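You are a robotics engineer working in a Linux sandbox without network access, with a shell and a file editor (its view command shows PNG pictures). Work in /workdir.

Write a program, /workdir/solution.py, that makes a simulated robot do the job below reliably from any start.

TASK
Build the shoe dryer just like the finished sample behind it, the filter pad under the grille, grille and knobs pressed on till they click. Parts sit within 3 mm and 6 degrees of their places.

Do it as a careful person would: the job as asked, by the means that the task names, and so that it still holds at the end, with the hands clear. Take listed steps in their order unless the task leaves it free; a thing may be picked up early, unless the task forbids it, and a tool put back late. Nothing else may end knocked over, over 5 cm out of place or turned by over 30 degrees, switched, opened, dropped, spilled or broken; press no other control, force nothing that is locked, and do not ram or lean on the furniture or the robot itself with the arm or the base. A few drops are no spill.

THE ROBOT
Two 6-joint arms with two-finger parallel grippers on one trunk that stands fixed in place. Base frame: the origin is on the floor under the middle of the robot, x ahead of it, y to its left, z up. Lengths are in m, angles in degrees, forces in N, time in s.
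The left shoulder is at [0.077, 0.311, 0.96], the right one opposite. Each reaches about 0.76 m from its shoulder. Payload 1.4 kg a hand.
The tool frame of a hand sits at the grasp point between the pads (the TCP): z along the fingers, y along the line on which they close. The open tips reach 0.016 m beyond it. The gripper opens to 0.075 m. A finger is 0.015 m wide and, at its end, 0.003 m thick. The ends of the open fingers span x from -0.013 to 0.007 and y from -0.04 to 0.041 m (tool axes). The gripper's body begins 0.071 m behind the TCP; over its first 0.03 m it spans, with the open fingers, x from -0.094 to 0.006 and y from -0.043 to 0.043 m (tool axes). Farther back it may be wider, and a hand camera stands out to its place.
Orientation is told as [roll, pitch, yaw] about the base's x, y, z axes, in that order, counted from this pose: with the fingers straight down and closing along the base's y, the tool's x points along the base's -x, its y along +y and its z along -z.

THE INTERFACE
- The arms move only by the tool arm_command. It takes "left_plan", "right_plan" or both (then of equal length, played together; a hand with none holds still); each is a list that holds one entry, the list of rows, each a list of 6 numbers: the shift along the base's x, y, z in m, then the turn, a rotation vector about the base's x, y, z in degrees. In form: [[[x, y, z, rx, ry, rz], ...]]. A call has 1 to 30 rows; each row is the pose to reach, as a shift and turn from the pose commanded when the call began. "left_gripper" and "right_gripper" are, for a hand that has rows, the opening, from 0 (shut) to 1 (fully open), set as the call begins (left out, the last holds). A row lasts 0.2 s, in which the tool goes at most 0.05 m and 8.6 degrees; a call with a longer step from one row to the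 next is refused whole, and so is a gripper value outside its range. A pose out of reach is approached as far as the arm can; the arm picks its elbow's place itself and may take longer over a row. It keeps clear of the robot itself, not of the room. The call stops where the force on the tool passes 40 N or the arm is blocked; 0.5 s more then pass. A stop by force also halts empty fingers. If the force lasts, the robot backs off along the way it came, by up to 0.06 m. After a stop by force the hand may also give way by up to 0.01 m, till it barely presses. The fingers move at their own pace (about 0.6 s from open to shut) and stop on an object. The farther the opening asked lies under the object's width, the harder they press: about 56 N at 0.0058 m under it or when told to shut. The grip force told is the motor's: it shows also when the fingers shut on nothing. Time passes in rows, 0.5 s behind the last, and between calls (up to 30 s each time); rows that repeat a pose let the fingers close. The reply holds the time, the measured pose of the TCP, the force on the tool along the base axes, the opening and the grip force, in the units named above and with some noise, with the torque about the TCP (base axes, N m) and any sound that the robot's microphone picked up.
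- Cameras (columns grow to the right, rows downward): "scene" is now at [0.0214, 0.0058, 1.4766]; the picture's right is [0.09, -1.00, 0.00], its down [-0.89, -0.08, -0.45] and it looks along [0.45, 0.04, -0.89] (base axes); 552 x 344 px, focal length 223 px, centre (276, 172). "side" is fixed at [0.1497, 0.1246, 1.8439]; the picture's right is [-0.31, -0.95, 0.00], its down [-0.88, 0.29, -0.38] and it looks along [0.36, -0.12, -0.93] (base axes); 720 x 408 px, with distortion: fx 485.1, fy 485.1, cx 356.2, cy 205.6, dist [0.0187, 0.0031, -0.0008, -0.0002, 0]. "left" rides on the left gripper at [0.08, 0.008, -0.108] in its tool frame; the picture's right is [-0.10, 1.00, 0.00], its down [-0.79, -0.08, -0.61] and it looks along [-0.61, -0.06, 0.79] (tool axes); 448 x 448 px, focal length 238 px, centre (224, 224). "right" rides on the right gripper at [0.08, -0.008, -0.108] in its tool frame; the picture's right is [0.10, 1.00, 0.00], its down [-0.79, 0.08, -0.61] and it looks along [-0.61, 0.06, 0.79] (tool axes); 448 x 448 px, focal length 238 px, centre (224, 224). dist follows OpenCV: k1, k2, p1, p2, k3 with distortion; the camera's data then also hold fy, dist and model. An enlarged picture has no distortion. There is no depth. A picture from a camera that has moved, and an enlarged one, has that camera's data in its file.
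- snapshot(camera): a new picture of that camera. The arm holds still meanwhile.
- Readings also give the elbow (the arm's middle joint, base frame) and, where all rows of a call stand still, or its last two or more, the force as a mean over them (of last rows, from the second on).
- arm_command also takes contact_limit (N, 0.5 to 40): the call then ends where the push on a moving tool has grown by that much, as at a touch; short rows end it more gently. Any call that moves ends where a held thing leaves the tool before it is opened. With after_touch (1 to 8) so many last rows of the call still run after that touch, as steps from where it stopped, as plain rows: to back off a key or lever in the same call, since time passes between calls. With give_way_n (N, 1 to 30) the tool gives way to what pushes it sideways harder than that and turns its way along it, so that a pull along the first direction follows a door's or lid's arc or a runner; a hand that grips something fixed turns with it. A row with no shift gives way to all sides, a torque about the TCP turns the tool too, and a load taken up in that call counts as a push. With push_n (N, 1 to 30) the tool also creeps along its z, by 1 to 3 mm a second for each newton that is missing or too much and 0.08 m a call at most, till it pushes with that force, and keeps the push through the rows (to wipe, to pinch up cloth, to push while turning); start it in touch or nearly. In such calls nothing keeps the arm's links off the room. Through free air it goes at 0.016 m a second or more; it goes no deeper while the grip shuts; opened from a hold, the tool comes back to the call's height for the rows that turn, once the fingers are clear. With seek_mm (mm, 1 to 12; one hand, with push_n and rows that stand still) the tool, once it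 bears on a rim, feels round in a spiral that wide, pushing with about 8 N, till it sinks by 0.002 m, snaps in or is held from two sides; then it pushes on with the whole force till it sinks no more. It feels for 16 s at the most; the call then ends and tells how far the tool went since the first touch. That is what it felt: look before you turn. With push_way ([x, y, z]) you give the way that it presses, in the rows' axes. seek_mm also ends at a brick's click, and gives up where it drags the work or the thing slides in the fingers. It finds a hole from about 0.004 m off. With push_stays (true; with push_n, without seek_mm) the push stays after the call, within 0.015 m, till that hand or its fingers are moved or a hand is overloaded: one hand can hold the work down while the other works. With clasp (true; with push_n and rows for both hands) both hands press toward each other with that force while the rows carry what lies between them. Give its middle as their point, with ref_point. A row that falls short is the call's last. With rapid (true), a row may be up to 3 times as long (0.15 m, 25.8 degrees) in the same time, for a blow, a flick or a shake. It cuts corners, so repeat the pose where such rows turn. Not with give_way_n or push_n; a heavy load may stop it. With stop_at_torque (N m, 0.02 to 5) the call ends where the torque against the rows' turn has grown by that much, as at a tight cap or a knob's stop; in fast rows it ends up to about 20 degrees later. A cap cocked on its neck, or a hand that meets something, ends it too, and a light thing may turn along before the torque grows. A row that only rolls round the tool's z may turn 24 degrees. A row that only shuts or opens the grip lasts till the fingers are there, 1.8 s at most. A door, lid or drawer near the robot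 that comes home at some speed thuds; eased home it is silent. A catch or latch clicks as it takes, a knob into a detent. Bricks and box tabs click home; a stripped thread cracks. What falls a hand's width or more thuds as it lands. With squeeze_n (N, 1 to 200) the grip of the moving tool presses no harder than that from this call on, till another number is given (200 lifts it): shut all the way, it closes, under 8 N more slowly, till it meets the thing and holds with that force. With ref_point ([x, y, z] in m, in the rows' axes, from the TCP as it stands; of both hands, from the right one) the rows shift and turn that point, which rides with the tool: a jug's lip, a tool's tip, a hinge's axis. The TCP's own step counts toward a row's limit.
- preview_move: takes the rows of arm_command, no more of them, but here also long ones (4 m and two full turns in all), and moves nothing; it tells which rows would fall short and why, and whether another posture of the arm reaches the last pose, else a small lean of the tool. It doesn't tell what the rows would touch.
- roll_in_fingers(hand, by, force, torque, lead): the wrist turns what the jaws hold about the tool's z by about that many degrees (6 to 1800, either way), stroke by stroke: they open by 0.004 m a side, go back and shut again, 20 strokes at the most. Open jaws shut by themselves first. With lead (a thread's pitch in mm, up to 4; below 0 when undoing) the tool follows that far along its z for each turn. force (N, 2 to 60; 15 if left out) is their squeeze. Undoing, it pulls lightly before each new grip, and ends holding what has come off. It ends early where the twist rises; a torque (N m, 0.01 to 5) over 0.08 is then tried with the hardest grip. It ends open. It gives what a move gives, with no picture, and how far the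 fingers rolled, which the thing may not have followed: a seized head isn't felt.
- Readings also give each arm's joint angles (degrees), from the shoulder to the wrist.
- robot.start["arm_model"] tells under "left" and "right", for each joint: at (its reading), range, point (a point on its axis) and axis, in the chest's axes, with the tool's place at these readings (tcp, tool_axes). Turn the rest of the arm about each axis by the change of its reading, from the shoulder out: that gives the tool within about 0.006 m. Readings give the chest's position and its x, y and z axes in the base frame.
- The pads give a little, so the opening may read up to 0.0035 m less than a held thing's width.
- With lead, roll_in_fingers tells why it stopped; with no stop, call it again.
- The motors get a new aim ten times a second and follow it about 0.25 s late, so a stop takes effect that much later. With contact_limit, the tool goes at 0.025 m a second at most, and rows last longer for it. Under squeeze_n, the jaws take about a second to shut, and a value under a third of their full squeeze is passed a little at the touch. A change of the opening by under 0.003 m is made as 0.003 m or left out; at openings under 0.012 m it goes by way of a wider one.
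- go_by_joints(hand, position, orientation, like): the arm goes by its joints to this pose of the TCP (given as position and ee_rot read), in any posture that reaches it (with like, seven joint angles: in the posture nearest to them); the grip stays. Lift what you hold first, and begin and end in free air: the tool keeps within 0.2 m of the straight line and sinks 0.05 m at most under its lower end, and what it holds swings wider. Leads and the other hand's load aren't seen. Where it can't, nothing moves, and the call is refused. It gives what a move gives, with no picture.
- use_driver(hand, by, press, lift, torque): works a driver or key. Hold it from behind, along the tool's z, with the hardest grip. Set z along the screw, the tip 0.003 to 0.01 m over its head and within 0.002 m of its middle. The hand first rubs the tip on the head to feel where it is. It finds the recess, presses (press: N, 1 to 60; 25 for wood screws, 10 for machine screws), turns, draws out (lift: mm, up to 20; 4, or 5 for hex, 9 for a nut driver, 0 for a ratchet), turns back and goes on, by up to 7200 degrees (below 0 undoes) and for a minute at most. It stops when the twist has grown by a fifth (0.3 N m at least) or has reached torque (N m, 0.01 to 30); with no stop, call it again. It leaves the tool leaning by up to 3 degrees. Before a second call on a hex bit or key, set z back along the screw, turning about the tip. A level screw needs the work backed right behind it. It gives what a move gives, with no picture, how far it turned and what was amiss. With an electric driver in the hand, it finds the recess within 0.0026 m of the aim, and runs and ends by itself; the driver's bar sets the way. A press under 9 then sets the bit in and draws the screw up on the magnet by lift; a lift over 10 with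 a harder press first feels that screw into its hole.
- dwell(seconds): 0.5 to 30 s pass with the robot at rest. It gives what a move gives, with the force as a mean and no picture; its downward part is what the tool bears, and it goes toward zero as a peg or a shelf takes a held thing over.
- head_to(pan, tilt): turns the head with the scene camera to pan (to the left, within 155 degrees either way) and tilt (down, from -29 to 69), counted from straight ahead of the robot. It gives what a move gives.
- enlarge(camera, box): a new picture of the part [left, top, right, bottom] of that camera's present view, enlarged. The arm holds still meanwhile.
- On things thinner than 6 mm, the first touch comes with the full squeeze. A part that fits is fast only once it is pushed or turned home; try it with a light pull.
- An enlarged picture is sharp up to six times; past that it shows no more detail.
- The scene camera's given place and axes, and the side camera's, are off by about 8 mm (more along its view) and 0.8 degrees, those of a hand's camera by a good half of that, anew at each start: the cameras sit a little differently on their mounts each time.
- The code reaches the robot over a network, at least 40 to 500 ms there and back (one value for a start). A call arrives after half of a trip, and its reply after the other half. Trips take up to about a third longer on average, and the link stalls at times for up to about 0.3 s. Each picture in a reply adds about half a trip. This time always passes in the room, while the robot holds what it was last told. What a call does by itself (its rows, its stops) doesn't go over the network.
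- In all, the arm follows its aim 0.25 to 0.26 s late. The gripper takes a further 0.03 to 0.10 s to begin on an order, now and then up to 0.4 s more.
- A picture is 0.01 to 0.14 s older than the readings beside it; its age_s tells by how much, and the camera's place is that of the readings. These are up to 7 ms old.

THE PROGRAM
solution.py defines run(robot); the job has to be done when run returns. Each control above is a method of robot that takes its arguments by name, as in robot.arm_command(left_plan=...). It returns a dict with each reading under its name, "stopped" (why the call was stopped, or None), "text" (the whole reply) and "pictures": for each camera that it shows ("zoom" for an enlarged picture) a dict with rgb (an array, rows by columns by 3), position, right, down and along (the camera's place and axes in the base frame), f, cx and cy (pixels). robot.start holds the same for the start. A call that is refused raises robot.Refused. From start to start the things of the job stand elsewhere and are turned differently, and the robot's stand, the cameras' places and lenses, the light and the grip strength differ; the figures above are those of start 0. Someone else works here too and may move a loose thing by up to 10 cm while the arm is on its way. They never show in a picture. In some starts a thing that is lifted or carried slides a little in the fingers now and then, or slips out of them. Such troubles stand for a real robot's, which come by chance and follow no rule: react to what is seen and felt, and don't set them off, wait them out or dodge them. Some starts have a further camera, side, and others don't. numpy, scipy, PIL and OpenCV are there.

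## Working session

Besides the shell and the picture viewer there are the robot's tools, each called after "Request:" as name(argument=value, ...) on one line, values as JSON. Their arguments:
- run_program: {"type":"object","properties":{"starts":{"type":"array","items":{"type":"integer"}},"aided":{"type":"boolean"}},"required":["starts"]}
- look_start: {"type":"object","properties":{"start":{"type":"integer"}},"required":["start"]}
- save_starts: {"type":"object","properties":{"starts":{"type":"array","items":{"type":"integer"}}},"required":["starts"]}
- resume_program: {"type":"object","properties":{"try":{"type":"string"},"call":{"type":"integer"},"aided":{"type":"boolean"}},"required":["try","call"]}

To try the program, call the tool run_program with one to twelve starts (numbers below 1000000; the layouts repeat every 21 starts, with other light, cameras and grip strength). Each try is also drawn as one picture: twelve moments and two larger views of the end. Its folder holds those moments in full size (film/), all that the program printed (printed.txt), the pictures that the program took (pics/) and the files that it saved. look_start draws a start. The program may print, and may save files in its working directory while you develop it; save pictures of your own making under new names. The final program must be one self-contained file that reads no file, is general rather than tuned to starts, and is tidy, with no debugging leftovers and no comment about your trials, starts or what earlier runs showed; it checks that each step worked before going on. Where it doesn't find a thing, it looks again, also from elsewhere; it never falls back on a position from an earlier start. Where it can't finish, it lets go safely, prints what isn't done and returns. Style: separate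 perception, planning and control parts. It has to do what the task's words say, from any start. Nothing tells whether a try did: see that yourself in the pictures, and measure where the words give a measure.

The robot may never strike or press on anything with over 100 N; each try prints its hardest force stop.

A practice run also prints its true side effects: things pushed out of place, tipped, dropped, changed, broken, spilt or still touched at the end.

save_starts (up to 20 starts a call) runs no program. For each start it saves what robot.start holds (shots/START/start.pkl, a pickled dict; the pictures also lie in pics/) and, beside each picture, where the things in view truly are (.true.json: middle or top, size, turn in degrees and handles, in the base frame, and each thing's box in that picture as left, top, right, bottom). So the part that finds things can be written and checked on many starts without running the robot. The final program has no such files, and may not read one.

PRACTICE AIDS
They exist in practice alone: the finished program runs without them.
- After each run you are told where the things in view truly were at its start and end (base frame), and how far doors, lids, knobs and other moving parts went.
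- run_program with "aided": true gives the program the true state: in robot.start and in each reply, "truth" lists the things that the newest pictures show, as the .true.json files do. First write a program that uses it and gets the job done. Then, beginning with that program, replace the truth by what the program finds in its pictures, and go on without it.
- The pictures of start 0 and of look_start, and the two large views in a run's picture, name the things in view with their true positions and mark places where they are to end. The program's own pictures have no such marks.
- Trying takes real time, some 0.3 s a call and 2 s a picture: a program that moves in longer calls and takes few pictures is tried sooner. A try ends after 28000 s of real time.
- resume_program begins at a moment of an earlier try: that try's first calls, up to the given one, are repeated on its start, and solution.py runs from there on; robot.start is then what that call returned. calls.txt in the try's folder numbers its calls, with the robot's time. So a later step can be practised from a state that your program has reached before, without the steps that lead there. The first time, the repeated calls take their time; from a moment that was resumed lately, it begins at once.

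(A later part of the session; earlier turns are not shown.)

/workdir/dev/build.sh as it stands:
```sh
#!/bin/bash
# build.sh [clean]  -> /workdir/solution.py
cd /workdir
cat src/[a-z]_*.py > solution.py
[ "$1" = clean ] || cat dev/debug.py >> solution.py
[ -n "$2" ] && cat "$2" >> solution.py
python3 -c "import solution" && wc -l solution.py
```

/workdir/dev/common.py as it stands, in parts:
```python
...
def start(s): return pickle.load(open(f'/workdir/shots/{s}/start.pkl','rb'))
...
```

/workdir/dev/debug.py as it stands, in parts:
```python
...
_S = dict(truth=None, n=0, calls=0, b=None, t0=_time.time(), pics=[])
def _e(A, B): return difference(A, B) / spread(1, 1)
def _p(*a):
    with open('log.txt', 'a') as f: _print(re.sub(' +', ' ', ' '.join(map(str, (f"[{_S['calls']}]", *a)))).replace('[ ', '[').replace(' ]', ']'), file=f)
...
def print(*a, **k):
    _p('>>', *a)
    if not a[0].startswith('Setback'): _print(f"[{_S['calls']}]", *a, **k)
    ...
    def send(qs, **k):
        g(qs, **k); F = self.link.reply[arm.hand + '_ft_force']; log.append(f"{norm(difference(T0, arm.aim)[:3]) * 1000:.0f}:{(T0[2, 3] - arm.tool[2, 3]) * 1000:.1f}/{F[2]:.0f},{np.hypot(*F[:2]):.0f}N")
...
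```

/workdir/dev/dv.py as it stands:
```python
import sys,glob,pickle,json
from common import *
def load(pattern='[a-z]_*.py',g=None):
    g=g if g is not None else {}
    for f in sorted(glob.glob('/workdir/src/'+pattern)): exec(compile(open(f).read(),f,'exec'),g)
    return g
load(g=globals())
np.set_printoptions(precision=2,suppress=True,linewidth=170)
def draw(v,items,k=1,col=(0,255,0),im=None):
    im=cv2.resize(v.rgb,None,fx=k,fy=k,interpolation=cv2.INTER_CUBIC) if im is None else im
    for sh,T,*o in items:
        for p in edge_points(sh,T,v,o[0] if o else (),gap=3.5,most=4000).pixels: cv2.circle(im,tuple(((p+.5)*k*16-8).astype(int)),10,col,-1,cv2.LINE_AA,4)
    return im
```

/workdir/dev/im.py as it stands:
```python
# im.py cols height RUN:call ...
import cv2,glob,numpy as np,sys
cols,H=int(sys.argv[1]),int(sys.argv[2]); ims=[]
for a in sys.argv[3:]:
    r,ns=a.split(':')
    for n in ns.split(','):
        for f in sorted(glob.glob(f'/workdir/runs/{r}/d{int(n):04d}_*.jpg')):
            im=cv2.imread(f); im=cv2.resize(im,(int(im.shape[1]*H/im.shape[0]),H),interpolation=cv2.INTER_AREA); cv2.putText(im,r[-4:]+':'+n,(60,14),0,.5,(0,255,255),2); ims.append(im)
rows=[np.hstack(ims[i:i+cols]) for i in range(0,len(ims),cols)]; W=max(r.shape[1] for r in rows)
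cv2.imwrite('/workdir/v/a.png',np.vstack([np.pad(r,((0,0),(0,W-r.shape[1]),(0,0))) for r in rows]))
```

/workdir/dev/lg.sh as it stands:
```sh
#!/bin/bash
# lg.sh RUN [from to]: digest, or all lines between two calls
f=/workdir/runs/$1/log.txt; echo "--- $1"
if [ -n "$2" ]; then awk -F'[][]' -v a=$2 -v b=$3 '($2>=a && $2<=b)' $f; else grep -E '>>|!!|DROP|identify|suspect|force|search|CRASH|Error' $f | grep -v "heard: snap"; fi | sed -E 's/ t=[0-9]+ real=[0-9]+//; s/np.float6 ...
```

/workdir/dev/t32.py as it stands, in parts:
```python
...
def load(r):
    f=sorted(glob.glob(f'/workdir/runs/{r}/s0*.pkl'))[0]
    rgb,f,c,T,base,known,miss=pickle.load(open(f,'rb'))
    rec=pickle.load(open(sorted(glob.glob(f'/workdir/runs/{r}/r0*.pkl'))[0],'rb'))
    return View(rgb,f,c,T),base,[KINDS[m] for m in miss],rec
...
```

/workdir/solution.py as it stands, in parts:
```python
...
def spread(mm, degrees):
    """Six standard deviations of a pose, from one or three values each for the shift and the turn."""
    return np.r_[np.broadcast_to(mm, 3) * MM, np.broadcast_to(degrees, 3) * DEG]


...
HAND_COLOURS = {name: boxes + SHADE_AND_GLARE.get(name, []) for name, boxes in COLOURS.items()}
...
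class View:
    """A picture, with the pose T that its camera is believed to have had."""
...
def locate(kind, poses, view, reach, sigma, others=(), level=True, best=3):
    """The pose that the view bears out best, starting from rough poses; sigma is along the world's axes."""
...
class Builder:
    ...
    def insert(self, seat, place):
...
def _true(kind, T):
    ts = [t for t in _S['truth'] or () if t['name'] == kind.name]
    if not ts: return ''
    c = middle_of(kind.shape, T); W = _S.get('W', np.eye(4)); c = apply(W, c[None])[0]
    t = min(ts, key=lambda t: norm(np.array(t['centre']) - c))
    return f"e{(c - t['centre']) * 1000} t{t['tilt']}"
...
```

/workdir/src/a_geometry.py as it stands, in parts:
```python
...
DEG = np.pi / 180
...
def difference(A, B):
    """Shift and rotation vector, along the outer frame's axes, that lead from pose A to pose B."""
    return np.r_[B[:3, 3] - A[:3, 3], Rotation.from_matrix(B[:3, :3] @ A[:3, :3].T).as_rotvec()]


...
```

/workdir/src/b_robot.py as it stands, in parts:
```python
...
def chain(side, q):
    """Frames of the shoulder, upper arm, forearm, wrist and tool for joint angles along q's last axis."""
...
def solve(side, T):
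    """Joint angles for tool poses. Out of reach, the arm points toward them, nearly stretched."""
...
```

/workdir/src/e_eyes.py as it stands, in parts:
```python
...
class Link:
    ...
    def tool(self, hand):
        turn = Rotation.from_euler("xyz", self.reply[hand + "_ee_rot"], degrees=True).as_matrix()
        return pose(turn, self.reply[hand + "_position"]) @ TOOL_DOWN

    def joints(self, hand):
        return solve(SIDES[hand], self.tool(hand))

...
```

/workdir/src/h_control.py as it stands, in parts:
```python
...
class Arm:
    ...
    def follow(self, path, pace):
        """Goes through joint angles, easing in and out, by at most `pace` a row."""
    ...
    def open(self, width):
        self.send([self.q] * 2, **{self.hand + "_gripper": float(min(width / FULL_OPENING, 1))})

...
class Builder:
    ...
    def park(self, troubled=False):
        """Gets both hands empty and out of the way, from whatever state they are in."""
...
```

```bash
cd /workdir && grep -E 'tips|calib' runs/024_start9/log.txt | cut -c1-250; grep -h -E 'calib (right|left)' runs/02[14]*/log.txt | sed -E 's/.*calib //; s/\] \[[0-9. ]*\]$/]/' | cut -c1-170; awk '/==/{h=$0} /look/&&h~/right/{print substr(h,1,75), $3,$11,$12,$13}' runs/024_start9/log.txt | head -24
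```

```text
[29] tips left (array([1.6, -2.7, 1.7]), array([0.4, -0.5, -0.1]))
[29] calib left 7 res [0.7 0.4 0.6 0.2 0.1 0.1] [0.1 -0.5 1.1 -1.1 -0.1 1.5 1.1 0. 0.2 13.2 -1.3 4. 0.2 -0.4 0.1 -2.6 -1.4 -2.3 0.1 0.2 -0.6] [102.9 99.1 98.1]
[45] tips right (array([0.9, 0.6, -0.1]), array([0.2, 0.1, 0.3]))
[45] calib right 7 res [1.2 0.7 0.4 0.1 0.1 0.1] [-0.4 1. -1. 6.2 0.3 3.5 -0. -0.1 0.3 29.7 -2.9 -2.2 -0.3 -0.1 -0.2 -10.6 -2.7 6.4 0.5 0.1 0.] [103.1 99.1 97.9]
left 7 res [0.7 0.4 0.3 0.2 0.2 0.1] [0.1 0.1 0.1 -3.6 -0.9 6.4 0.3 -0.1 -0.1 -0.9 -10.9 -8.8 0.2 -0.1 0. -1.1 0.5 -0.4 0.2 0.6 -0.3]
right 7 res [0.6 0.4 0.3 0.2 0.1 0.2] [-0.8 0.4 0.6 -1.8 0.8 -3.3 0.3 0.1 0.1 3.1 -3. -7.3 -0.1 -0.1 -0.4 -2.1 3.8 -16. -0.1 0.1 0.]
left 7 res [0.7 0.5 0.2 0.1 0.1 0.1] [0.8 0.6 -0.1 2.4 0.4 2.3 0. 0.2 0.2 11.7 3.3 2.8 0.2 -0. 0.3 -5.3 3.1 0.8 0.3 -0.2 -0.1]
right 7 res [0.6 0.3 0.2 0.1 0.1 0.1] [0.3 -0.3 0.5 0.5 0.5 -0.3 0.5 0.1 0.3 15. 7.3 1.2 -0.1 -0.1 0.1 -2.2 -2.4 -1.2 -0.3 -0.1 0.1]
left 7 res [0.9 0.8 0.3 0.1 0.1 0.1] [0.7 0.1 -0.3 4.5 -0.1 0.8 0.3 0.2 0.4 13.6 -2.6 -4.4 0.2 -0.1 0.3 1.1 -3.6 1.7 0.2 -0.1 -0.1]
right 7 res [0.9 0.3 0.4 0.1 0.1 0.1] [-0.7 -0. 0.6 -3.5 2.8 -0.5 0.7 -0.1 -0.1 -11.4 0. 4.1 -0.1 -0.1 -0.3 3.2 1.1 -2.7 0.3 -0.4 0.1]
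left 7 res [0.6 0.4 0.3 0.2 0.1 0.2] [0.4 0.2 0.8 1.6 -0.9 1.8 0.4 -0.1 -0.1 -3. -4.9 15.2 0.1 -0.2 0.2 1.4 -0.3 5.7 0.1 -0.2 0.1]
right 7 res [0.6 0.3 0.3 0.1 0.2 0.2] [-0.4 0.2 0.8 2.2 -0.1 -2.4 0.2 0.1 0. -3.1 0.8 14.8 -0.2 -0.1 -0.2 3.1 -0.4 -7.7 0.4 -0.4 0.1]
left 7 res [0.6 0.4 0.4 0.1 0.1 0.1] [0.3 0.1 0.1 -0.8 1. 1.2 0.4 0.1 0.1 -15.5 3.1 5.4 0.2 -0.1 0.2 -5.3 -0.5 -4. -0.1 0.1 0.2]
right 7 res [0.5 0.3 0.3 0.1 0.1 0.1] [0.9 -0.5 0.7 -0.5 -2.7 -2.2 0.7 -0. -0.1 -5.7 9.8 4.3 0.1 -0. 0.4 1.8 0.2 -6.4 -0.2 0. 0.3]
left 7 res [0.8 0.4 0.6 0.2 0.2 0.1] [0.4 -0.7 -0.3 -3. -0.4 -1.1 1. -0.4 -0.4 -18.7 21.2 -12.1 -0. -0.1 0.2 -3.5 -2.8 2.7 -0. 0.3 -0.5]
right 7 res [0.5 0.3 0.5 0.2 0.2 0.3] [-0.2 0.2 0.3 2.1 2.1 -1.3 -0. -0.4 -0.2 12.7 18.1 -9.6 -0.2 0.1 -0.1 -4.5 2.2 9.2 -0.3 -0.1 -0.]
left 7 res [0.5 0.4 0.2 0.1 0.1 0.1] [0.1 -0.1 1.4 -0.2 -0.3 0.2 -0.1 0.2 0.1 14.8 0.2 13.9 -0.1 -0.2 0. 2. 1.2 1.2 0. 0.3 -0.1]
left 7 res [0.7 0.6 0.4 0. 0.3 0.2] [0.5 0.4 0.5 0.1 -1.6 -0.9 0.3 0.3 0.2 3.6 -9. -2.8 0.1 0.1 0.2 3.2 -0.9 -1.4 -0.2 0.1 -0.1]
right 7 res [0.6 0.3 0.6 0.3 0.1 0.1] [-0.7 -0.1 0.2 0.3 1.7 1.1 0.3 0. -0.2 0.8 -10.1 -8.6 0.1 0.1 -0.3 3.1 -4.3 3.9 -0.4 -0.2 -0.1]
left 7 res [0.6 0.4 0.3 0.1 0.1 0.1] [0. -0.1 0.4 -1.6 0.1 4.6 0.5 -0. 0. -1.7 2.3 17.7 0.2 -0.1 0. 1.3 -2.9 4.9 0.2 0.1 -0.2]
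right 7 res [0.6 0.3 0.3 0.1 0.1 0.1] [0.1 0. 0.2 -0.5 -0.8 -0.2 -0.3 0.2 0.3 2. 5.8 16.9 -0.1 0.2 0. -5.2 1.7 11.4 0.3 -0.5 -0.1]
left 7 res [0.6 0.5 0.5 0.1 0.1 0.1] [-0.2 -1. 0.9 1.2 2.3 5.4 1.4 0.1 0.3 -1.4 -5.7 9.7 0.2 -0.4 -0.1 -1.5 1.4 0.6 -0. -0.6 0.2]
right 7 res [0.7 0.5 0.2 0.1 0.1 0.1] [0.1 -0.3 -0.1 -3.2 0.1 2. 0.8 -0. -0. -22.2 -1.2 12.3 -0.2 -0.1 0.1 2.8 -1.3 0.2 -0.1 -0.4 0.1]
left 7 res [0.9 0.5 0.4 0.2 0.1 0.2] [-0.4 0.1 0.5 0.4 -0.8 -0.4 -0.2 0.2 0.3 14.1 2.7 -8. 0.3 -0.2 -0.2 -2.2 -4.8 -6.5 0. 0.1 -0.4]
right 7 res [0.8 0.5 0.4 0.1 0.1 0.1] [-0.6 0.6 -0.4 5.1 -0.8 -2.4 0.2 -0.5 0. 17.9 3.7 -13.1 -0.1 -0.1 -0.3 -0. 2.6 5.3 0.2 -0. -0.1]
left 7 res [0.6 0.8 0.4 0.1 0.1 0.1] [-0.3 0.5 0.2 2.4 0.6 1.3 0.4 -0. -0. -5.6 2.1 -8.6 0. -0.1 -0.1 0.4 -0.7 -1.3 0.5 -0.4 0.2]
right 7 res [0.8 0.3 0.4 0. 0.1 0.1] [-0.4 -0. 0.6 0.4 0.5 0.2 -0. -0.1 0.4 -15.6 1.8 -9.4 -0.2 0. -0.2 4.7 0.1 4.4 0.2 -0.1 0.1]
left 7 res [0.7 0.9 0.6 0.1 0.1 0.1] [-0.5 -0.3 -1.2 -2.4 -0. -1.7 0.9 -0.3 -0.1 -10.4 7.8 -14.7 -0. -0.1 -0.2 -3.1 -5.6 2. -0.1 0. -0.3]
right 7 res [0.8 0.4 0.2 0.1 0.2 0.2] [-0.9 -0.1 0.4 2.1 2.2 -1.3 0.7 -0.4 -0.2 12.2 2.9 -13.8 -0.1 0. -0.4 5.7 -0.8 3.1 -0.2 -0.1 -0.1]
left 7 res [0.8 0.8 0.5 0.1 0.1 0.1] [0.4 -0.1 0.8 -1.4 -0.7 0.9 0.5 0.3 -0. 5.4 -5.7 -10.2 0.3 -0.2 0.2 1. -4.6 2.1 -0.1 -0.2 0.2]
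right 7 res [0.6 0.5 0.3 0.1 0.1 0.1] [-0.1 -0.1 0.4 1.8 -1.7 -4.8 0.4 0.1 0.3 15.9 4.4 -13.8 -0.2 -0.2 -0.1 0.8 2.7 -5.6 0. -0.3 0.2]
left 7 res [0.7 0.8 0.4 0.4 0.1 0.2] [1.1 0.2 0.7 1.6 -1. 2.5 0.1 -0.1 0.1 5.2 -3.6 -3.2 0.2 -0.3 0.5 0.9 2.5 -2.4 -0.4 -0.4 -0.]
right 7 res [0.9 0.6 0.5 0.1 0.1 0.2] [-0. 0.4 0.4 2.5 -0.2 -3.1 0.1 0.2 0.4 12.4 4.6 -4.2 -0.3 -0.2 -0. 2.3 -6.5 3.4 -0.3 -0.3 -0.3]
left 7 res [0.6 0.4 0.5 0.1 0.1 0.2] [0.3 0.3 0.4 0.2 -0.4 -1.6 1.1 0.1 0.1 2.6 8.8 2.4 0. -0.1 0.2 -1.9 0.9 -1.2 0.1 -0.5 -0.2]
right 7 res [0.7 0.4 0.5 0.1 0.1 0.1] [0.4 -0.6 1.7 3. -1.1 -3.3 0.3 0.5 0.7 24.2 11.4 -2.7 -0. -0.1 0.2 1.8 -0.4 5.3 0.2 0. 0.3]
left 7 res [0.7 0.4 0.6 0.2 0.1 0.1] [0.1 -0.5 1.1 -1.1 -0.1 1.5 1.1 0. 0.2 13.2 -1.3 4. 0.2 -0.4 0.1 -2.6 -1.4 -2.3 0.1 0.2 -0.6]
right 7 res [1.2 0.7 0.4 0.1 0.1 0.1] [-0.4 1. -1. 6.2 0.3 3.5 -0. -0.1 0.3 29.7 -2.9 -2.2 -0.3 -0.1 -0.2 -10.6 -2.7 6.4 0.5 0.1 0.]
[172] == timer knob right seat cost 1.4 w 28 tilt 0>0 from [327.7 -283.2 74 0.84 e[-5.4 -3.4 -1.1]
[172] == timer knob right seat cost 1.4 w 28 tilt 0>0 from [327.7 -283.2 74 0.83 e[-5.1 -3.8 -2.9]
[230] == cedar block right seat cost 1.3 w 16 tilt 30>30 from [516. -169.1  0.97 e[0.8 -1.1 0.5]
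[230] == cedar block right seat cost 1.3 w 16 tilt 30>30 from [516. -169.1  0.87 e[1.5 -0.7 -0.2]
[324] == short duct right seat cost 1.1 w 32 tilt 30>30 from [348.8 -189.8  0.92 e[-0. 0.4 1.5]
[324] == short duct right seat cost 1.1 w 32 tilt 30>30 from [348.8 -189.8  0.88 e[1.1 0.9 0.7]
[480] == long duct right seat cost 2.2 w 32 tilt 60>60 from [646.1 9.8 741. 0.85 e[3.1 1.6 0.8]
[480] == long duct right seat cost 2.2 w 32 tilt 60>60 from [646.1 9.8 741. 0.71 e[8.7 4. 0.1]
[499] == long duct right seat cost 2.4 w 32 tilt 64>65 from [646.3 10.3 741 0.85 e[1. 0.9 0.]
[499] == long duct right seat cost 2.4 w 32 tilt 64>65 from [646.3 10.3 741 0.72 e[1.3 2.4 -0.5]
[589] == shoe nozzle right table skewed cost 3.5 w 64 tilt 52>52 from [740. 0.93 e[2.8 2.2 -1.2]
[589] == shoe nozzle right table skewed cost 3.5 w 64 tilt 52>52 from [740. 0.84 e[10.9 3.9 -2.]
[604] == shoe nozzle right table skewed cost 4.2 w 67 tilt 46>46 from [742. 0.94 e[3.1 1.7 -0.7]
[616] == shoe nozzle right table skewed cost 4.3 w 66 tilt 58>58 from [741. 0.96 e[3.5 2.2 -0.6]
[628] == shoe nozzle right table skewed cost 4.7 w 67 tilt 52>52 from [741. 0.96 e[1.9 1.3 -1.1]
[639] == shoe nozzle right table skewed cost 5.4 w 66 tilt 58>58 from [743. 0.96 e[4.6 2.2 -0.6]
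[650] == shoe nozzle right table skewed cost 5.4 w 67 tilt 46>46 from [741. 0.95 e[3.2 1.8 -0.6]
[661] == shoe nozzle right table skewed cost 6.0 w 66 tilt 58>58 from [741. 0.97 e[3.5 2.1 -0.6]
[672] == shoe nozzle right table skewed cost 6.0 w 67 tilt 52>52 from [741. 0.97 e[1.7 1.5 -0.8]
[683] == shoe nozzle right table skewed cost 6.7 w 67 tilt 46>46 from [741. 0.94 e[3.1 1.6 -0.7]
[695] == shoe nozzle right table skewed cost 6.7 w 66 tilt 58>58 from [741. 0.96 e[3.7 2.1 -0.7]
```

```bash
cd /workdir && python3 dev/im.py 4 380 024_start9:484,489,592,596; ls runs/024_start9/film; python3 - <<'EOF'
import json
for c in (489,596):
    print(json.load(open(f'/workdir/runs/024_start9/pics/{c}_zoom.json')))
EOF
```

```text
00_0s.png
01_64s.png
02_113s.png
03_167s.png
04_234s.png
05_324s.png
06_447s.png
07_627s.png
08_864s.png
09_1009s.png
10_1182s.png
11_1377s.png
{'position': [0.0351, 0.0111, 1.4917], 'right': [0.1358, -0.9907, 0.0], 'down': [-0.7775, -0.1066, -0.6198], 'along': [0.6141, 0.0842, -0.7848], 'f': 687.1, 'cx': 548.1, 'cy': 262.0, 'age_s': 0.017}Traceback (most recent call last):
  File "<stdin>", line 3, in <module>
FileNotFoundError: [Errno 2] No such file or directory: '/workdir/runs/024_start9/pics/596_zoom.json'
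```

View /workdir/v/a.png

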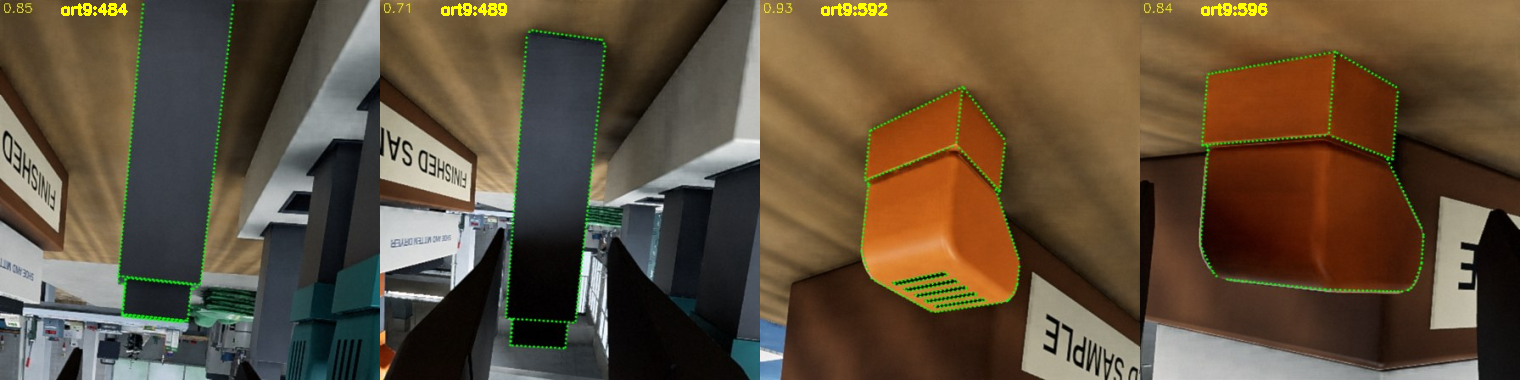

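```bash
cd /workdir && cat > dev/x1.py <<'EOF'

def run(robot):
    b = Builder(robot); _S['b'] = b; b.park(); arm = b.arms['right']; L = b.link
    def show(tag):
        r = L.reply; _p(tag, 'cmd', solve(-1, arm.command) / DEG, 'got', L.joints('right') / DEG, 'raw', r['right_joint angles'], 'F', r['right_ft_force'], 'e', _e(arm.command, L.tool('right')), [l for l in r['text'].split('\n') if 'reach' in l or 'short' in l])
    for lean in (55, 80):
        for elbow in (-40, -55, -60, -64, -68, -71, -76, -64, -55):
            l = lean - (elbow + 64) / 2
            q = np.array([-30, l, elbow, 20 - l - elbow, 0, 0]) * DEG
            try: arm.follow([q], 0.03)
            except Setback as s: _p(s)
            show(f'{lean} {elbow}')
EOF
dev/build.sh dbg dev/x1.py
```

```text
2611 solution.py
```

Request:
run_program(starts=[9], aided=true)

```text
start 9: the program ran to its end; ended at 48 s after 20 calls; force stops 2, the hardest at 42 N; side effects: none; picture: runs/025_start9/film.png
truly, at the start (base frame, m): long duct middle [0.517, 0.505, 0.807], turned -90.0 degrees; long duct middle [0.633, 0.008, 0.807], turned 172.0 degrees; short duct middle [0.503, 0.346, 0.787], turned 96.0 degrees; short duct middle [0.336, -0.191, 0.787], turned 139.0 degrees; shoe nozzle middle [0.73, -0.105, 0.763], turned 175.0 degrees; shoe nozzle middle [0.361, 0.254, 0.763], turned -152.0 degrees; mitten nozzle middle [0.63, 0.075, 0.769], turned -67.0 degrees; mitten nozzle middle [0.373, -0.255, 0.769], turned 8.0 degrees; filter pad middle [0.375, -0.067, 0.749], turned 11.0 degrees; cedar block middle [0.503, -0.171, 0.762], turned -36.0 degrees; filter grille middle [0.344, 0.142, 0.746], turned -110.0 degrees; heat knob middle [0.378, 0.457, 0.749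], turned 149.0 degrees; timer knob middle [0.314, -0.284, 0.749], turned 164.0 degrees; dryer base middle [0.52, 0.08, 0.771], turned -90.0 degrees
truly, at the end (base frame, m): long duct middle [0.517, 0.505, 0.807], turned -90.0 degrees; long duct middle [0.633, 0.008, 0.807], turned 172.0 degrees; short duct middle [0.503, 0.346, 0.787], turned 96.0 degrees; short duct middle [0.336, -0.191, 0.787], turned 139.0 degrees; shoe nozzle middle [0.73, -0.105, 0.763], turned 175.0 degrees; shoe nozzle middle [0.361, 0.254, 0.763], turned -152.0 degrees; mitten nozzle middle [0.63, 0.075, 0.769], turned -67.0 degrees; mitten nozzle middle [0.373, -0.255, 0.769], turned 8.0 degrees; filter pad middle [0.375, -0.067, 0.749], turned 11.0 degrees; cedar block middle [0.503, -0.171, 0.762], turned -36.0 degrees; filter grille middle [0.344, 0.142, 0.746], turned -110.0 degrees; heat knob middle [0.378, 0.457, 0.749], turned 149.0 degrees; timer knob middle [0.314, -0.284, 0.749], turned 164.0 degrees
```

```bash
cd /workdir && cut -c1-260 runs/025_start9/log.txt
```

```text
[3] 55 -40 cmd [-30. 43. -40. 17. 0. -0.] got [-30.2 42.1 -38.7 16.2 -0. 0.1] raw [-30.1, 42.1, 0.0, 51.3, 16.3, 90.1, 0.2] F [-0.5, 0.1, 0.3] e [-2.7 -0.6 2.8 -0.1 -0.4 -0.2] []
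[4] 55 -55 cmd [-30. 50.5 -55. 24.5 -0. 0.] got [-30.1 49.3 -51.9 22.5 -0.1 0.2] raw [-30.1, 49.3, 0.0, 38.1, 22.5, 90.1, 0.2] F [-4.6, 2.1, -2.1] e [-1.2 -0.4 -3.4 0.1 -0.2 -0.2] []
[5] 55 -60 cmd [-30. 53. -60. 27. -0. 0.] got [-30.1 51.9 -58. 25.4 -0.1 0.2] raw [-30.1, 51.8, 0.0, 32.2, 25.3, 90.1, 0.2] F [-2.3, 0.9, -0.7] e [-0.7 -0.9 2.8 -0.2 -0.7 -0.2] []
[6] 55 -64 cmd [-30. 55. -64. 29. 0. 0.] got [-30.1 53.6 -60.9 26.8 -0.1 0.2] raw [-30.1, 53.5, 0.0, 29.3, 26.7, 90.1, 0.2] F [-3.0, 2.4, -2.8] e [-0.5 -1.2 -0.1 -0.1 -0.5 -0.2] []
[7] force right [-18.2 10.2 -10.2] ['<module>', 'run', 'follow']
[7] 55 -68 cmd [-30. 57. -68. 31. -0. 0.] got [-30.1 54.6 -59. 28.3 -0.1 0.2] raw [-30.1, 54.7, 0.0, 30.8, 28.4, 90.1, 0.2] F [-18.2, 10.2, -10.2] e [-4.6 1.1 -31.9 2.1 3.3 -0.2] []
[8] force right [-26.5 15.8 -14.3] ['<module>', 'run', 'follow']
[8] 55 -71 cmd [-30. 58.5 -71. 32.5 -0. 0.] got [-30.1 55.6 -57.6 29.2 -0.1 0.2] raw [-30.1, 55.6, 0.0, 32.4, 29.1, 90.1, 0.2] F [-26.5, 15.8, -14.3] e [-7.2 3.2 -57.4 3.7 6.2 -0.2] []
[9] !! [] stopped in row 3 (right hand): the force on the tool passed its limit at 40 N (the readings are from after the stop); the commanded pose is now the measured one
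[9] the right arm was stopped (stopped in row 3 (right hand): the force on the tool passed its limit at 40 N (the readings are from after the stop); the commanded pose is now the measured one)
[9] 55 -76 cmd [-30.1 56.7 -58. 29.9 -0.1 0.1] got [-30.1 56.7 -58. 29.9 -0.1 0.1] raw [-30.1, 56.7, 0.0, 32.0, 29.9, 90.2, 0.1] F [3.9, -3.1, 2.4] e [0. 0. 0. 0. 0. 0.] []
[10] !! [] stopped in row 7 (right hand): the force on the tool passed its limit at 42 N (the readings are from after the stop); the commanded pose is now the measured one
[10] the right arm was stopped (stopped in row 7 (right hand): the force on the tool passed its limit at 42 N (the readings are from after the stop); the commanded pose is now the measured one)
[10] 55 -64 cmd [-30.1 59.6 -62.4 32.3 -0.1 0.1] got [-30.1 59.6 -62.4 32.3 -0.1 0.1] raw [-30.1, 59.4, 0.0, 28.0, 32.1, 90.1, 0.1] F [-0.9, 0.3, -1.6] e [0. 0. 0. 0. 0. 0.] []
[11] 55 -55 cmd [-30. 50.5 -55. 24.5 -0. 0.] got [-29.9 50.9 -60.9 26.4 -0.2 0.3] raw [-29.9, 50.9, 0.0, 29.0, 26.5, 90.2, 0.3] F [-0.6, -0.6, 1.2] e [0.1 0.9 35. -1.6 -3.2 -0.1] []
[12] 80 -40 cmd [-30. 68. -40. -8. 0. -0.] got [-30.1 64.4 -37.2 -10. 0.2 0.1] raw [-30.1, 64.4, 0.0, 52.8, -10.0, 89.8, 0.1] F [0.4, 0.0, 1.1] e [-0.3 -0.4 29.1 -1.2 -2.5 0.1] []
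[13] 80 -55 cmd [-30. 75.5 -55. -0.5 -0. 0.] got [-30.1 70.8 -48.5 -4.9 0.2 0.1] raw [-30.1, 70.8, 0.0, 41.5, -4.8, 89.8, 0.1] F [-4.9, 3.9, -0.4] e [-1.8 0.7 22.8 -1.1 -2.3 0.1] []
[14] 80 -60 cmd [-30. 78. -60. 2. -0. 0.] got [-30. 73. -53. -2.6 0.2 0.1] raw [-30.0, 73.0, 0.0, 37.1, -2.7, 89.8, 0.1] F [-7.2, 4.3, 0.1] e [-1. 0.6 23.4 -1.1 -2.3 0.1] []
[15] 80 -64 cmd [-30. 80. -64. 4. -0. 0.] got [-30. 74.9 -57.2 -0.9 0.1 0.1] raw [-30.0, 75.0, 0.0, 32.6, -0.9, 89.8, 0.1] F [-4.0, 2.7, 0.3] e [1. -0.4 27.2 -1.4 -2.9 0.1] []
[16] 80 -68 cmd [-30. 82. -68. 6. -0. 0.] got [-30.1 75.5 -58.5 -0.3 0.2 0.1] raw [-30.1, 75.5, 0.0, 31.4, -0.3, 89.8, 0.1] F [-2.6, 2.2, 0.2] e [0.1 -0.9 28.2 -1.5 -2.9 0.1] []
[17] 80 -71 cmd [-30. 83.5 -71. 7.5 0. -0.] got [-30.1 75.6 -58.6 -0.3 0.2 0.1] raw [-30.0, 75.6, 0.0, 31.4, -0.2, 89.8, 0.1] F [-4.7, 2.0, -0.4] e [-0.2 0. 28.3 -1.5 -2.9 0.1] []
[18] 80 -76 cmd [-30. 83.7 -71.2 7.6 -0. 0.] got [-30. 76.8 -60.1 0.8 0.1 0.1] raw [-30.0, 76.9, 0.0, 29.6, 1.0, 89.8, 0.1] F [1.0, -0.5, -0.6] e [-0.6 0.8 21.8 -1.1 -2.3 0.1] []
[19] 80 -64 cmd [-30. 80. -64. 4. -0. 0.] got [-30. 75.8 -57.5 -0.2 0.1 0.1] raw [-30.0, 75.8, 0.0, 32.5, -0.2, 89.8, 0.1] F [5.1, -2.9, 0.7] e [-0.5 0.5 15.6 -0.8 -1.7 0.1] []
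[20] 80 -55 cmd [-30. 75.5 -55. -0.5 -0. 0.] got [-30. 72.4 -51.6 -3.4 0.2 0.1] raw [-30.0, 72.3, 0.0, 38.5, -3.3, 89.8, 0.1] F [4.2, -2.2, 0.2] e [1.4 -0.2 22.3 -1.1 -2.3 0.2] []
```

```bash
cd /workdir && cat dev/rec.py; python3 - <<'EOF'
import sys,pickle; sys.path.insert(0,'/workdir'); sys.path.insert(0,'/workdir/dev')
import solution as S
from solution import *
print=S._print
KINDS={k.name:k for k in vars(S).values() if isinstance(k,Kind)}
for c in (484,489,592,596):
    r=pickle.load(open(f'/workdir/runs/024_start9/r{c:04d}.pkl','rb')); k=KINDS[r['kind']]
    v=[View(cv2.imdecode(j,1),f,ce,T,HAND_COLOURS) for j,f,ce,T in r['views']][0]; o=[(eval(n),X) for n,X in r['others']]
    S._S['truth']=r['truth']; S._S['W']=r['W']
    f=locate(k,[r['T']],v,.01,spread(10,4),o,best=1); print(c,round(f.score,2),S._e(r['T'],f.T),S._true(k,f.T))
d=pickle.load(open('/workdir/shots/9/start.pkl','rb')); print([(j['at'],j['range']) for j in d['arm_model']['right']['joints']] if 'joints' in d['arm_model']['right'] else d['arm_model']['right'])
EOF
cat runs/025_start9/calls.txt | head -30; cat runs/025_start9/printed.txt | head
```

```text
from dv import *
import common,time
KINDS={k.name:k for k in list(globals().values()) if isinstance(k,Kind)}
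def rec(f):
    r=pickle.load(open(f,'rb')); r['kind']=KINDS[r['kind']]; r['name']=f.split('/')[-2][:3]+'_'+f.split('/')[-2].split('start')[1]+':'+f[-8:-4]
    r['views']=[View(cv2.imdecode(a,1),b,c,d,COLOURS if i else HAND_COLOURS) for i,(a,b,c,d) in enumerate(r['views'])]; r['others']=[(eval(s),X) for s,X in r['others']]; return r
def recs(run): return sorted(glob.glob(f'/workdir/runs/{run}*/r*.pkl'))
484 0.85 [ 1.8  0.7  0.9 -0.9  0.5  1.1] e[3.1 1.6 0.9] t0
489 0.55 [ 7.  10.9 -4.3 10.8 -1.7 -1.2] e[ 8.1 -0.1 -4.7] t0
592 0.91 [ 3.9  1.9 -1.1  0.1  0.3  1.9] e[ 2.9  2.3 -1.2] t0
596 0.85 [ 8.1  1.8 -0.8 -0.1 -0.1 -0.1] e[11.  4. -2.] t0
{'at': [32.29, 17.75, 0.0, 84.93, 76.76, 89.56, 32.16], 'range': [[-148.0, 173.0], [-88.0, 118.0], [0.0, 0.0], [2.0, 175.0], [-88.0, 88.0], [2.0, 178.0], [-118.0, 118.0]], 'point': [[0.06, -0.3, -0.0409], [0.0769, -0.2893, 0.0], [0.0769, -0.2893, 0.0], [0.1449, -0.2463, 0.2514], [0.3581, -0.1116, 0.2562], [0.3921, -0.0901, 0.1825], [0.3589, -0.1108, 0.1469]], 'axis': [[0.0, 0.0, 1.0], [-0.5342, 0.8453, 0.0], [0.0, 0.0, 0.0], [-0.5342, 0.8453, 0.0], [-0.5342, 0.8453, 0.0], [-0.8453, -0.5342, -0.0097], [0.0041, 0.0117, -0.9999]], 'slides': [False, False, False, False, False, False, False], 'tcp': [0.3154, -0.1094, 0.0157], 'tool_axes': [[-1.0, -0.0023, -0.0041], [-0.0023, 0.9999, 0.0116], [0.0041, 0.0117, -0.9999]]}
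1 4.7 s arm_command
2 9.3 s arm_command
3 14.5 s arm_command
4 16.4 s arm_command
5 18.2 s arm_command
6 20.1 s arm_command
7 21.9 s arm_command
8 23.8 s arm_command
9 25.1 s arm_command
10 27.3 s arm_command
11 29.5 s arm_command
12 32.8 s arm_command
13 34.6 s arm_command
14 36.5 s arm_command
15 38.4 s arm_command
16 40.2 s arm_command
17 42.0 s arm_command
18 43.9 s arm_command
19 45.9 s arm_command
20 47.8 s arm_command
```

```bash
cd /workdir && cat > dev/x1.py <<'EOF'

def run(robot):
    b = Builder(robot); _S['b'] = b; b.park(); arm = b.arms['right']; L = b.link
    def show(tag):
        r = L.reply; _p(tag, 'cmd', solve(-1, arm.command) / DEG, 'got', L.joints('right') / DEG, 'F', r['right_ft_force'], 'e', _e(arm.command, L.tool('right')), r['text'].split('\n')[0][:200])
    Q = lambda lean, elbow, pitch=20: np.array([-30, lean - (elbow + 64) / 2, elbow, pitch - lean + (elbow + 64) / 2 - elbow, 0, 0]) * DEG
    for lean, pitch in ((55, 20), (80, 40)):
        arm.follow([Q(lean, -45, pitch)], .03); show('at')
        for elbow in (-60, -63, -65, -67, -70, -76):
            T = chain(-1, Q(lean, elbow, pitch))[-1]
            _p(elbow, robot.preview_move(right_plan=[[(difference(arm.command, T) / spread(1000, 1)).tolist()]])['text'][:200])
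        for elbow in (-58, -60, -62, -63, -64, -65, -66, -67, -60, -50):
            try: arm.send([Q(lean, elbow, pitch)] * 3)
            except Setback as s: _p(s)
            show(f'{lean} {elbow}')
            if elbow == -67: _p(L.reply['text'])
EOF
dev/build.sh dbg dev/x1.py
```

```text
2615 solution.py
```

Request:
run_program(starts=[9], aided=true)

```text
start 9: the program ran to its end; ended at 52 s after 36 calls; force stops 1, the hardest at 40 N; side effects: none; picture: runs/026_start9/film.png
truly, at the start (base frame, m): long duct middle [0.517, 0.505, 0.807], turned -90.0 degrees; long duct middle [0.633, 0.008, 0.807], turned 172.0 degrees; short duct middle [0.503, 0.346, 0.787], turned 96.0 degrees; short duct middle [0.336, -0.191, 0.787], turned 139.0 degrees; shoe nozzle middle [0.73, -0.105, 0.763], turned 175.0 degrees; shoe nozzle middle [0.361, 0.254, 0.763], turned -152.0 degrees; mitten nozzle middle [0.63, 0.075, 0.769], turned -67.0 degrees; mitten nozzle middle [0.373, -0.255, 0.769], turned 8.0 degrees; filter pad middle [0.375, -0.067, 0.749], turned 11.0 degrees; cedar block middle [0.503, -0.171, 0.762], turned -36.0 degrees; filter grille middle [0.344, 0.142, 0.746], turned -110.0 degrees; heat knob middle [0.378, 0.457, 0.749], turned 149.0 degrees; timer knob middle [0.314, -0.284, 0.749], turned 164.0 degrees; dryer base middle [0.52, 0.08, 0.771], turned -90.0 degrees
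truly, at the end (base frame, m): long duct middle [0.517, 0.505, 0.807], turned -90.0 degrees; long duct middle [0.633, 0.008, 0.807], turned 172.0 degrees; short duct middle [0.503, 0.346, 0.787], turned 96.0 degrees; short duct middle [0.336, -0.191, 0.787], turned 139.0 degrees; shoe nozzle middle [0.73, -0.105, 0.763], turned 175.0 degrees; shoe nozzle middle [0.361, 0.254, 0.763], turned -152.0 degrees; mitten nozzle middle [0.63, 0.075, 0.769], turned -67.0 degrees; mitten nozzle middle [0.373, -0.255, 0.769], turned 8.0 degrees; filter pad middle [0.375, -0.067, 0.749], turned 11.0 degrees; cedar block middle [0.503, -0.171, 0.762], turned -36.0 degrees; filter grille middle [0.344, 0.142, 0.746], turned -110.0 degrees; heat knob middle [0.378, 0.457, 0.749], turned 149.0 degrees; timer knob middle [0.314, -0.284, 0.749], turned 164.0 degrees
```

```bash
cd /workdir && cut -c1-330 runs/026_start9/log.txt
```

```text
[3] at cmd [-30. 45.5 -45. 19.5 0. -0.] got [-30.2 45. -44.2 19. -0.1 -0.] F [0.0, -0.5, 0.7] e [-2.1 -1.9 1.9 -0.2 -0.2 -0.3] t: 14.5
[3] -60 every row is in reach
[3] -63 every row is in reach
[3] -65 every row is in reach
[3] -67 every row is in reach
[3] -70 every row is in reach
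[3] -76 every row is in reach
[4] 55 -58 cmd [-30. 52. -58. 26. -0. 0.] got [-30.1 50.1 -54.7 23.9 -0.2 0.] F [-7.2, 3.6, -3.7] e [-2.5 -0.7 3.2 -0.4 -0.6 -0.3] t: 18.3
[5] 55 -60 cmd [-30. 53. -60. 27. -0. 0.] got [-30.1 52. -57.8 25.7 -0.2 0.] F [-4.5, 2.7, -3.2] e [-1.4 -1.2 -1.2 -0.1 -0.1 -0.3] t: 19.7
[6] 55 -62 cmd [-30. 54. -62. 28. -0. 0.] got [-30.1 52.4 -59. 26. -0.1 -0.] F [-3.2, 2.1, -1.3] e [-1.5 -1. 2.1 -0.3 -0.5 -0.2] t: 21.1
[7] 55 -63 cmd [-30. 54.5 -63. 28.5 -0. 0.] got [-30.1 54. -61.6 28. -0.1 -0.] F [1.6, -2.4, 0.4] e [-1.5 -1. -2.3 0.1 0.3 -0.2] t: 22.6
[8] 55 -64 cmd [-30. 55. -64. 29. 0. 0.] got [-30.2 54. -62.1 28. -0. -0.] F [0.4, -0.6, 0.2] e [-1.8 -1.3 0.3 -0.1 -0.1 -0.2] t: 24.0
[9] 55 -65 cmd [-30. 55.5 -65. 29.5 -0. 0.] got [-30.1 53.7 -61.3 27.8 -0.1 -0.] F [-8.8, 4.4, -3.6] e [-2.6 -0.6 -1.9 0.1 0.2 -0.2] t: 25.5
[10] force right [-9.8 5.5 -5.] ['_run_code', '<module>', 'run']
[10] 55 -66 cmd [-30. 56. -66. 30. -0. 0.] got [-30.1 54.5 -60.9 28.4 -0.1 -0.] F [-9.8, 5.5, -5.0] e [-3.1 -0.2 -16. 1. 1.7 -0.2] t: 26.9
[11] !! [] stopped in row 3 (right hand): the force on the tool passed its limit at 40 N (the readings are from after the stop); the commanded pose is now the measured one
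[11] the right arm was stopped (stopped in row 3 (right hand): the force on the tool passed its limit at 40 N (the readings are from after the stop); the commanded pose is now the measured one)
[11] 55 -67 cmd [-30.2 57.2 -59.7 29.9 -0.1 -0.] got [-30.2 57.2 -59.7 29.9 -0.1 -0.] F [6.2, -3.1, 0.4] e [0. 0. 0. 0. 0. 0.] t: 28.3
[11] t: 28.3
left_position: [0.1071, 0.5533, 1.0607]
left_ee_rot: [0.1, -14.7, 79.8]
left_ft_force: [0.7, 0.2, -0.6]
left_mean force: [0.91, 0.85, 0.41]
left_ft_torque: [0.02, 0.01, -0.05]
left_grip_width: 0.075
left_grip_force: 0.1
left_joint angles: [-79.4, -4.3, 0.0, 89.3, 80.3, 90.2, 0.4]
left_elbow: [0.06, 0.3001, 1.2232]
right_position: [0.6453, -0.6407, 1.0238]
right_ee_rot: [-0.2, -62.6, -30.1]
right_ft_force: [6.2, -3.1, 0.4]
right_mean force: [-28.85, 15.51, -13.71]
right_ft_torque: [0.01, 0.07, 0.02]
right_grip_width: 0.075
right_grip_force: 0.1
right_joint angles: [-30.2, 57.3, 0.0, 30.1, 30.0, 90.1, 0.0]
right_elbow: [0.269, -0.4221, 1.103]
right joints allow a turn about the tool's z of: [120.0, -120.0]
chest position: [-0.0001, -0.0002, 0.9599]
chest axes: [[1.0, 0.0, 0.0], [0.0, 1.0, 0.0], [0.0, 0.0, 1.0]]
head pan, tilt: [4.7, 57.4]
stops so far: 1, the hardest at 40 N
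stopped in row 3 (right hand): the force on the tool passed its limit at 40 N (the readings are from after the stop); the commanded pose is now the measured one
[12] 55 -60 cmd [-30. 53. -60. 27. -0. 0.] got [-30.3 53.1 -60.8 27.3 0.2 -0.1] F [-3.7, 3.2, -2.6] e [-1.3 -2. 4.2 -0.2 -0.4 -0.] t: 29.9
[13] 55 -50 cmd [-30. 48. -50. 22. -0. -0.] got [-30. 49.6 -51.8 23.8 0.1 -0.] F [7.0, -4.1, 1.9] e [0.8 -0.5 -10.4 0.8 1.4 0.1] t: 31.4
[14] at cmd [-30. 70.5 -45. 14.5 0. 0.] got [-30.1 67.3 -41.1 12.2 0.2 -0.1] F [-2.1, 1.5, 1.1] e [-0.8 0. 15.3 -0.7 -1.4 0.2] t: 35.0
[14] -60 every row is in reach
[14] -63 every row is in reach
[14] -65 every row is in reach
[14] -67 every row is in reach
[14] -70 every row is in reach
[14] -76 every row is in reach
[15] 80 -58 cmd [-30. 77. -58. 21. 0. 0.] got [-30. 73.5 -52.6 17.8 0.2 -0.1] F [-5.7, 3.1, 0.1] e [-0.6 0.5 11.1 -0.6 -1.2 0.2] t: 38.6
[16] 80 -60 cmd [-30. 78. -60. 22. 0. -0.] got [-30. 74.3 -54.7 18.6 0.2 -0.1] F [-3.1, 2.4, 0.6] e [1. -0.5 14.6 -0.8 -1.6 0.2] t: 40.0
[17] 80 -62 cmd [-30. 79. -62. 23. -0. 0.] got [-30. 74.3 -54.7 18.6 0.2 -0.1] F [-2.6, 0.7, -0.3] e [-0.1 0.1 14.8 -0.8 -1.6 0.2] t: 41.5
[18] 80 -63 cmd [-30. 79.5 -63. 23.5 0. -0.] got [-30. 74.5 -55.3 19. 0.2 -0.1] F [-2.8, 2.6, -0.4] e [-0.1 0.2 15.8 -0.8 -1.6 0.2] t: 42.9
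[19] 80 -64 cmd [-30. 80. -64. 24. 0. -0.] got [-30. 74.9 -56.2 19.5 0.2 -0.1] F [-2.8, 1.3, 0.2] e [0. 0. 16.1 -0.8 -1.6 0.2] t: 44.4
[20] 80 -65 cmd [-30. 80.5 -65. 24.5 0. -0.] got [-30. 75.3 -57. 20. 0.2 -0.1] F [-2.6, 1.4, -0.5] e [-0.1 0.2 15.8 -0.8 -1.5 0.2] t: 45.8
[21] 80 -66 cmd [-30. 81. -66. 25. 0. -0.] got [-30. 75.7 -57.8 20.2 0.2 -0.1] F [-2.9, 1.2, 0.4] e [0.6 -0.1 16.4 -0.9 -1.7 0.2] t: 47.2
[22] 80 -67 cmd [-30. 81.5 -67. 25.5 0. -0.] got [-30. 75.7 -57.8 20.2 0.2 -0.1] F [-2.6, 1.4, 0.6] e [0.3 0.1 16.5 -0.9 -1.7 0.2] t: 48.7
[22] t: 48.7
left_position: [0.1071, 0.5533, 1.0607]
left_ee_rot: [0.1, -14.7, 79.8]
left_ft_force: [-0.2, -0.5, -0.3]
left_mean force: [0.19, -0.01, 0.01]
left_ft_torque: [0.0, 0.03, 0.0]
left_grip_width: 0.075
left_grip_force: 0.0
left_joint angles: [-79.4, -4.3, 0.0, 89.3, 80.3, 90.2, 0.4]
left_elbow: [0.06, 0.3001, 1.2232]
right_position: [0.6571, -0.6445, 0.8241]
right_ee_rot: [0.1, -51.9, -29.9]
right_ft_force: [-2.6, 1.4, 0.6]
right_mean force: [-2.2, 1.32, 0.43]
right_ft_torque: [-0.03, -0.03, -0.05]
right_grip_width: 0.075
right_grip_force: 0.0
right_joint angles: [-30.0, 75.8, 0.0, 32.1, 20.3, 89.8, -0.1]
right_elbow: [0.299, -0.438, 1.0252]
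right joints allow a turn about the tool's z of: [120.0, -120.0]
chest position: [-0.0001, -0.0002, 0.9599]
chest axes: [[1.0, 0.0, 0.0], [0.0, 1.0, 0.0], [0.0, 0.0, 1.0]]
head pan, tilt: [4.7, 57.4]
stops so far: 1, the hardest at 40 N
[23] 80 -60 cmd [-30. 78. -60. 22. 0. -0.] got [-30. 75.2 -55. 19.8 0.1 -0.] F [7.3, -4.2, -1.3] e [-2.9 2.7 2.8 0.1 -0. 0.2] t: 50.2
[24] 80 -50 cmd [-30. 73. -50. 17. 0. -0.] got [-30. 71.3 -47.5 15.6 0.2 -0.1] F [5.7, -2.7, 0.0] e [-0.9 0.6 5.9 -0.2 -0.6 0.2] t: 51.7
```

```bash
cd /workdir && W=220 dev/lg.sh 024_start35 95 125; python3 dev/im.py 2 380 024_start35:105,109; cat dev/plan_all.sh; ls dev
```

```text
--- 024_start35
[98] hold 0.71/0.61 [-1.6 0.2 0.6 -0.1 0. -0.2] w 0.071
[102] seat 0.82 [-3.3 -1.5 33.5 0.2 0.3 0.] dhold [0.1 -0.2 -0.2 -0.] e[1. -0.5 0.4] t0
[109] seat 0.52/0.71 [-1.4 14.7 11.6 -0. 21.1 -0.3] dhold [-3.6 14.2 -2. 21.] e[0.9 14.7 4.1] t0
[109] >> Setback: the filter grille has shifted too far in the fingers.
[110] >> Setback: there is no room to put the filter grille down.
[111] >> Setback: there is no room to put the filter grille down.
[112] >> Setback: there is no room to put the filter grille down.
[113] >> Setback: there is no room to put the filter grille down.
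[113] >> end cpu=55 186MB
[113] forces [1.2 3.2 6.7 6.8]
[113] >> Setback: the arms can't get clear.
[114] >> Setback: there is no room to put the filter grille down.
[115] >> Setback: there is no room to put the filter grille down.
[116] >> Setback: there is no room to put the filter grille down.
[117] >> Setback: there is no room to put the filter grille down.
[117] >> Setback: the arms can't get clear.
[118] !! ['heard: thud'] None
[118] >> Not done: filter grille, heat knob, timer knob, cedar block, short duct, short duct, mitten nozzle, mitten nozzle, long duct, long duct, shoe nozzle, shoe nozzle.
(OMP_NUM_THREADS=1 timeout 570 python3 t16.py $1 > /tmp/a.txt 2>&1 & OMP_NUM_THREADS=1 timeout 570 python3 t16.py $2 > /tmp/b.txt 2>&1; wait); cat /tmp/a.txt /tmp/b.txt
bases.pkl
build.sh
cams6.pkl
cams6b.pkl
common.py
debug.py
dv.py
e1.py
e2.py
e3.py
e4.py
e5.py
e6.py
e7.py
e8.py
ed.py
im.py
k0.py
k1.py
k2.py
k3.py
layouts.py
lg.sh
lib0.py
lib1.py
m0.py
m1.py
m10.py
m2.py
m3.py
m4.py
m5.py
m6.py
m7.py
m8.py
m9.py
plan_all.sh
rec.py
show.py
stats.py
survey.pkl
t1.py
t10.py
t11.py
t12.py
t13.py
t14.py
t15.py
t16.py
t17.py
t2.py
t20.py
t21.py
t22.py
t23.py
t24.py
t25.py
t26.py
t27.py
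t3.py
t30.py
t31.py
t32.py
t4.py
t5.py
t6.py
t7.py
t8.py
t9.py
views7.pkl
views7b.pkl
vis0.py
wide.py
x1.py
x2.py
```

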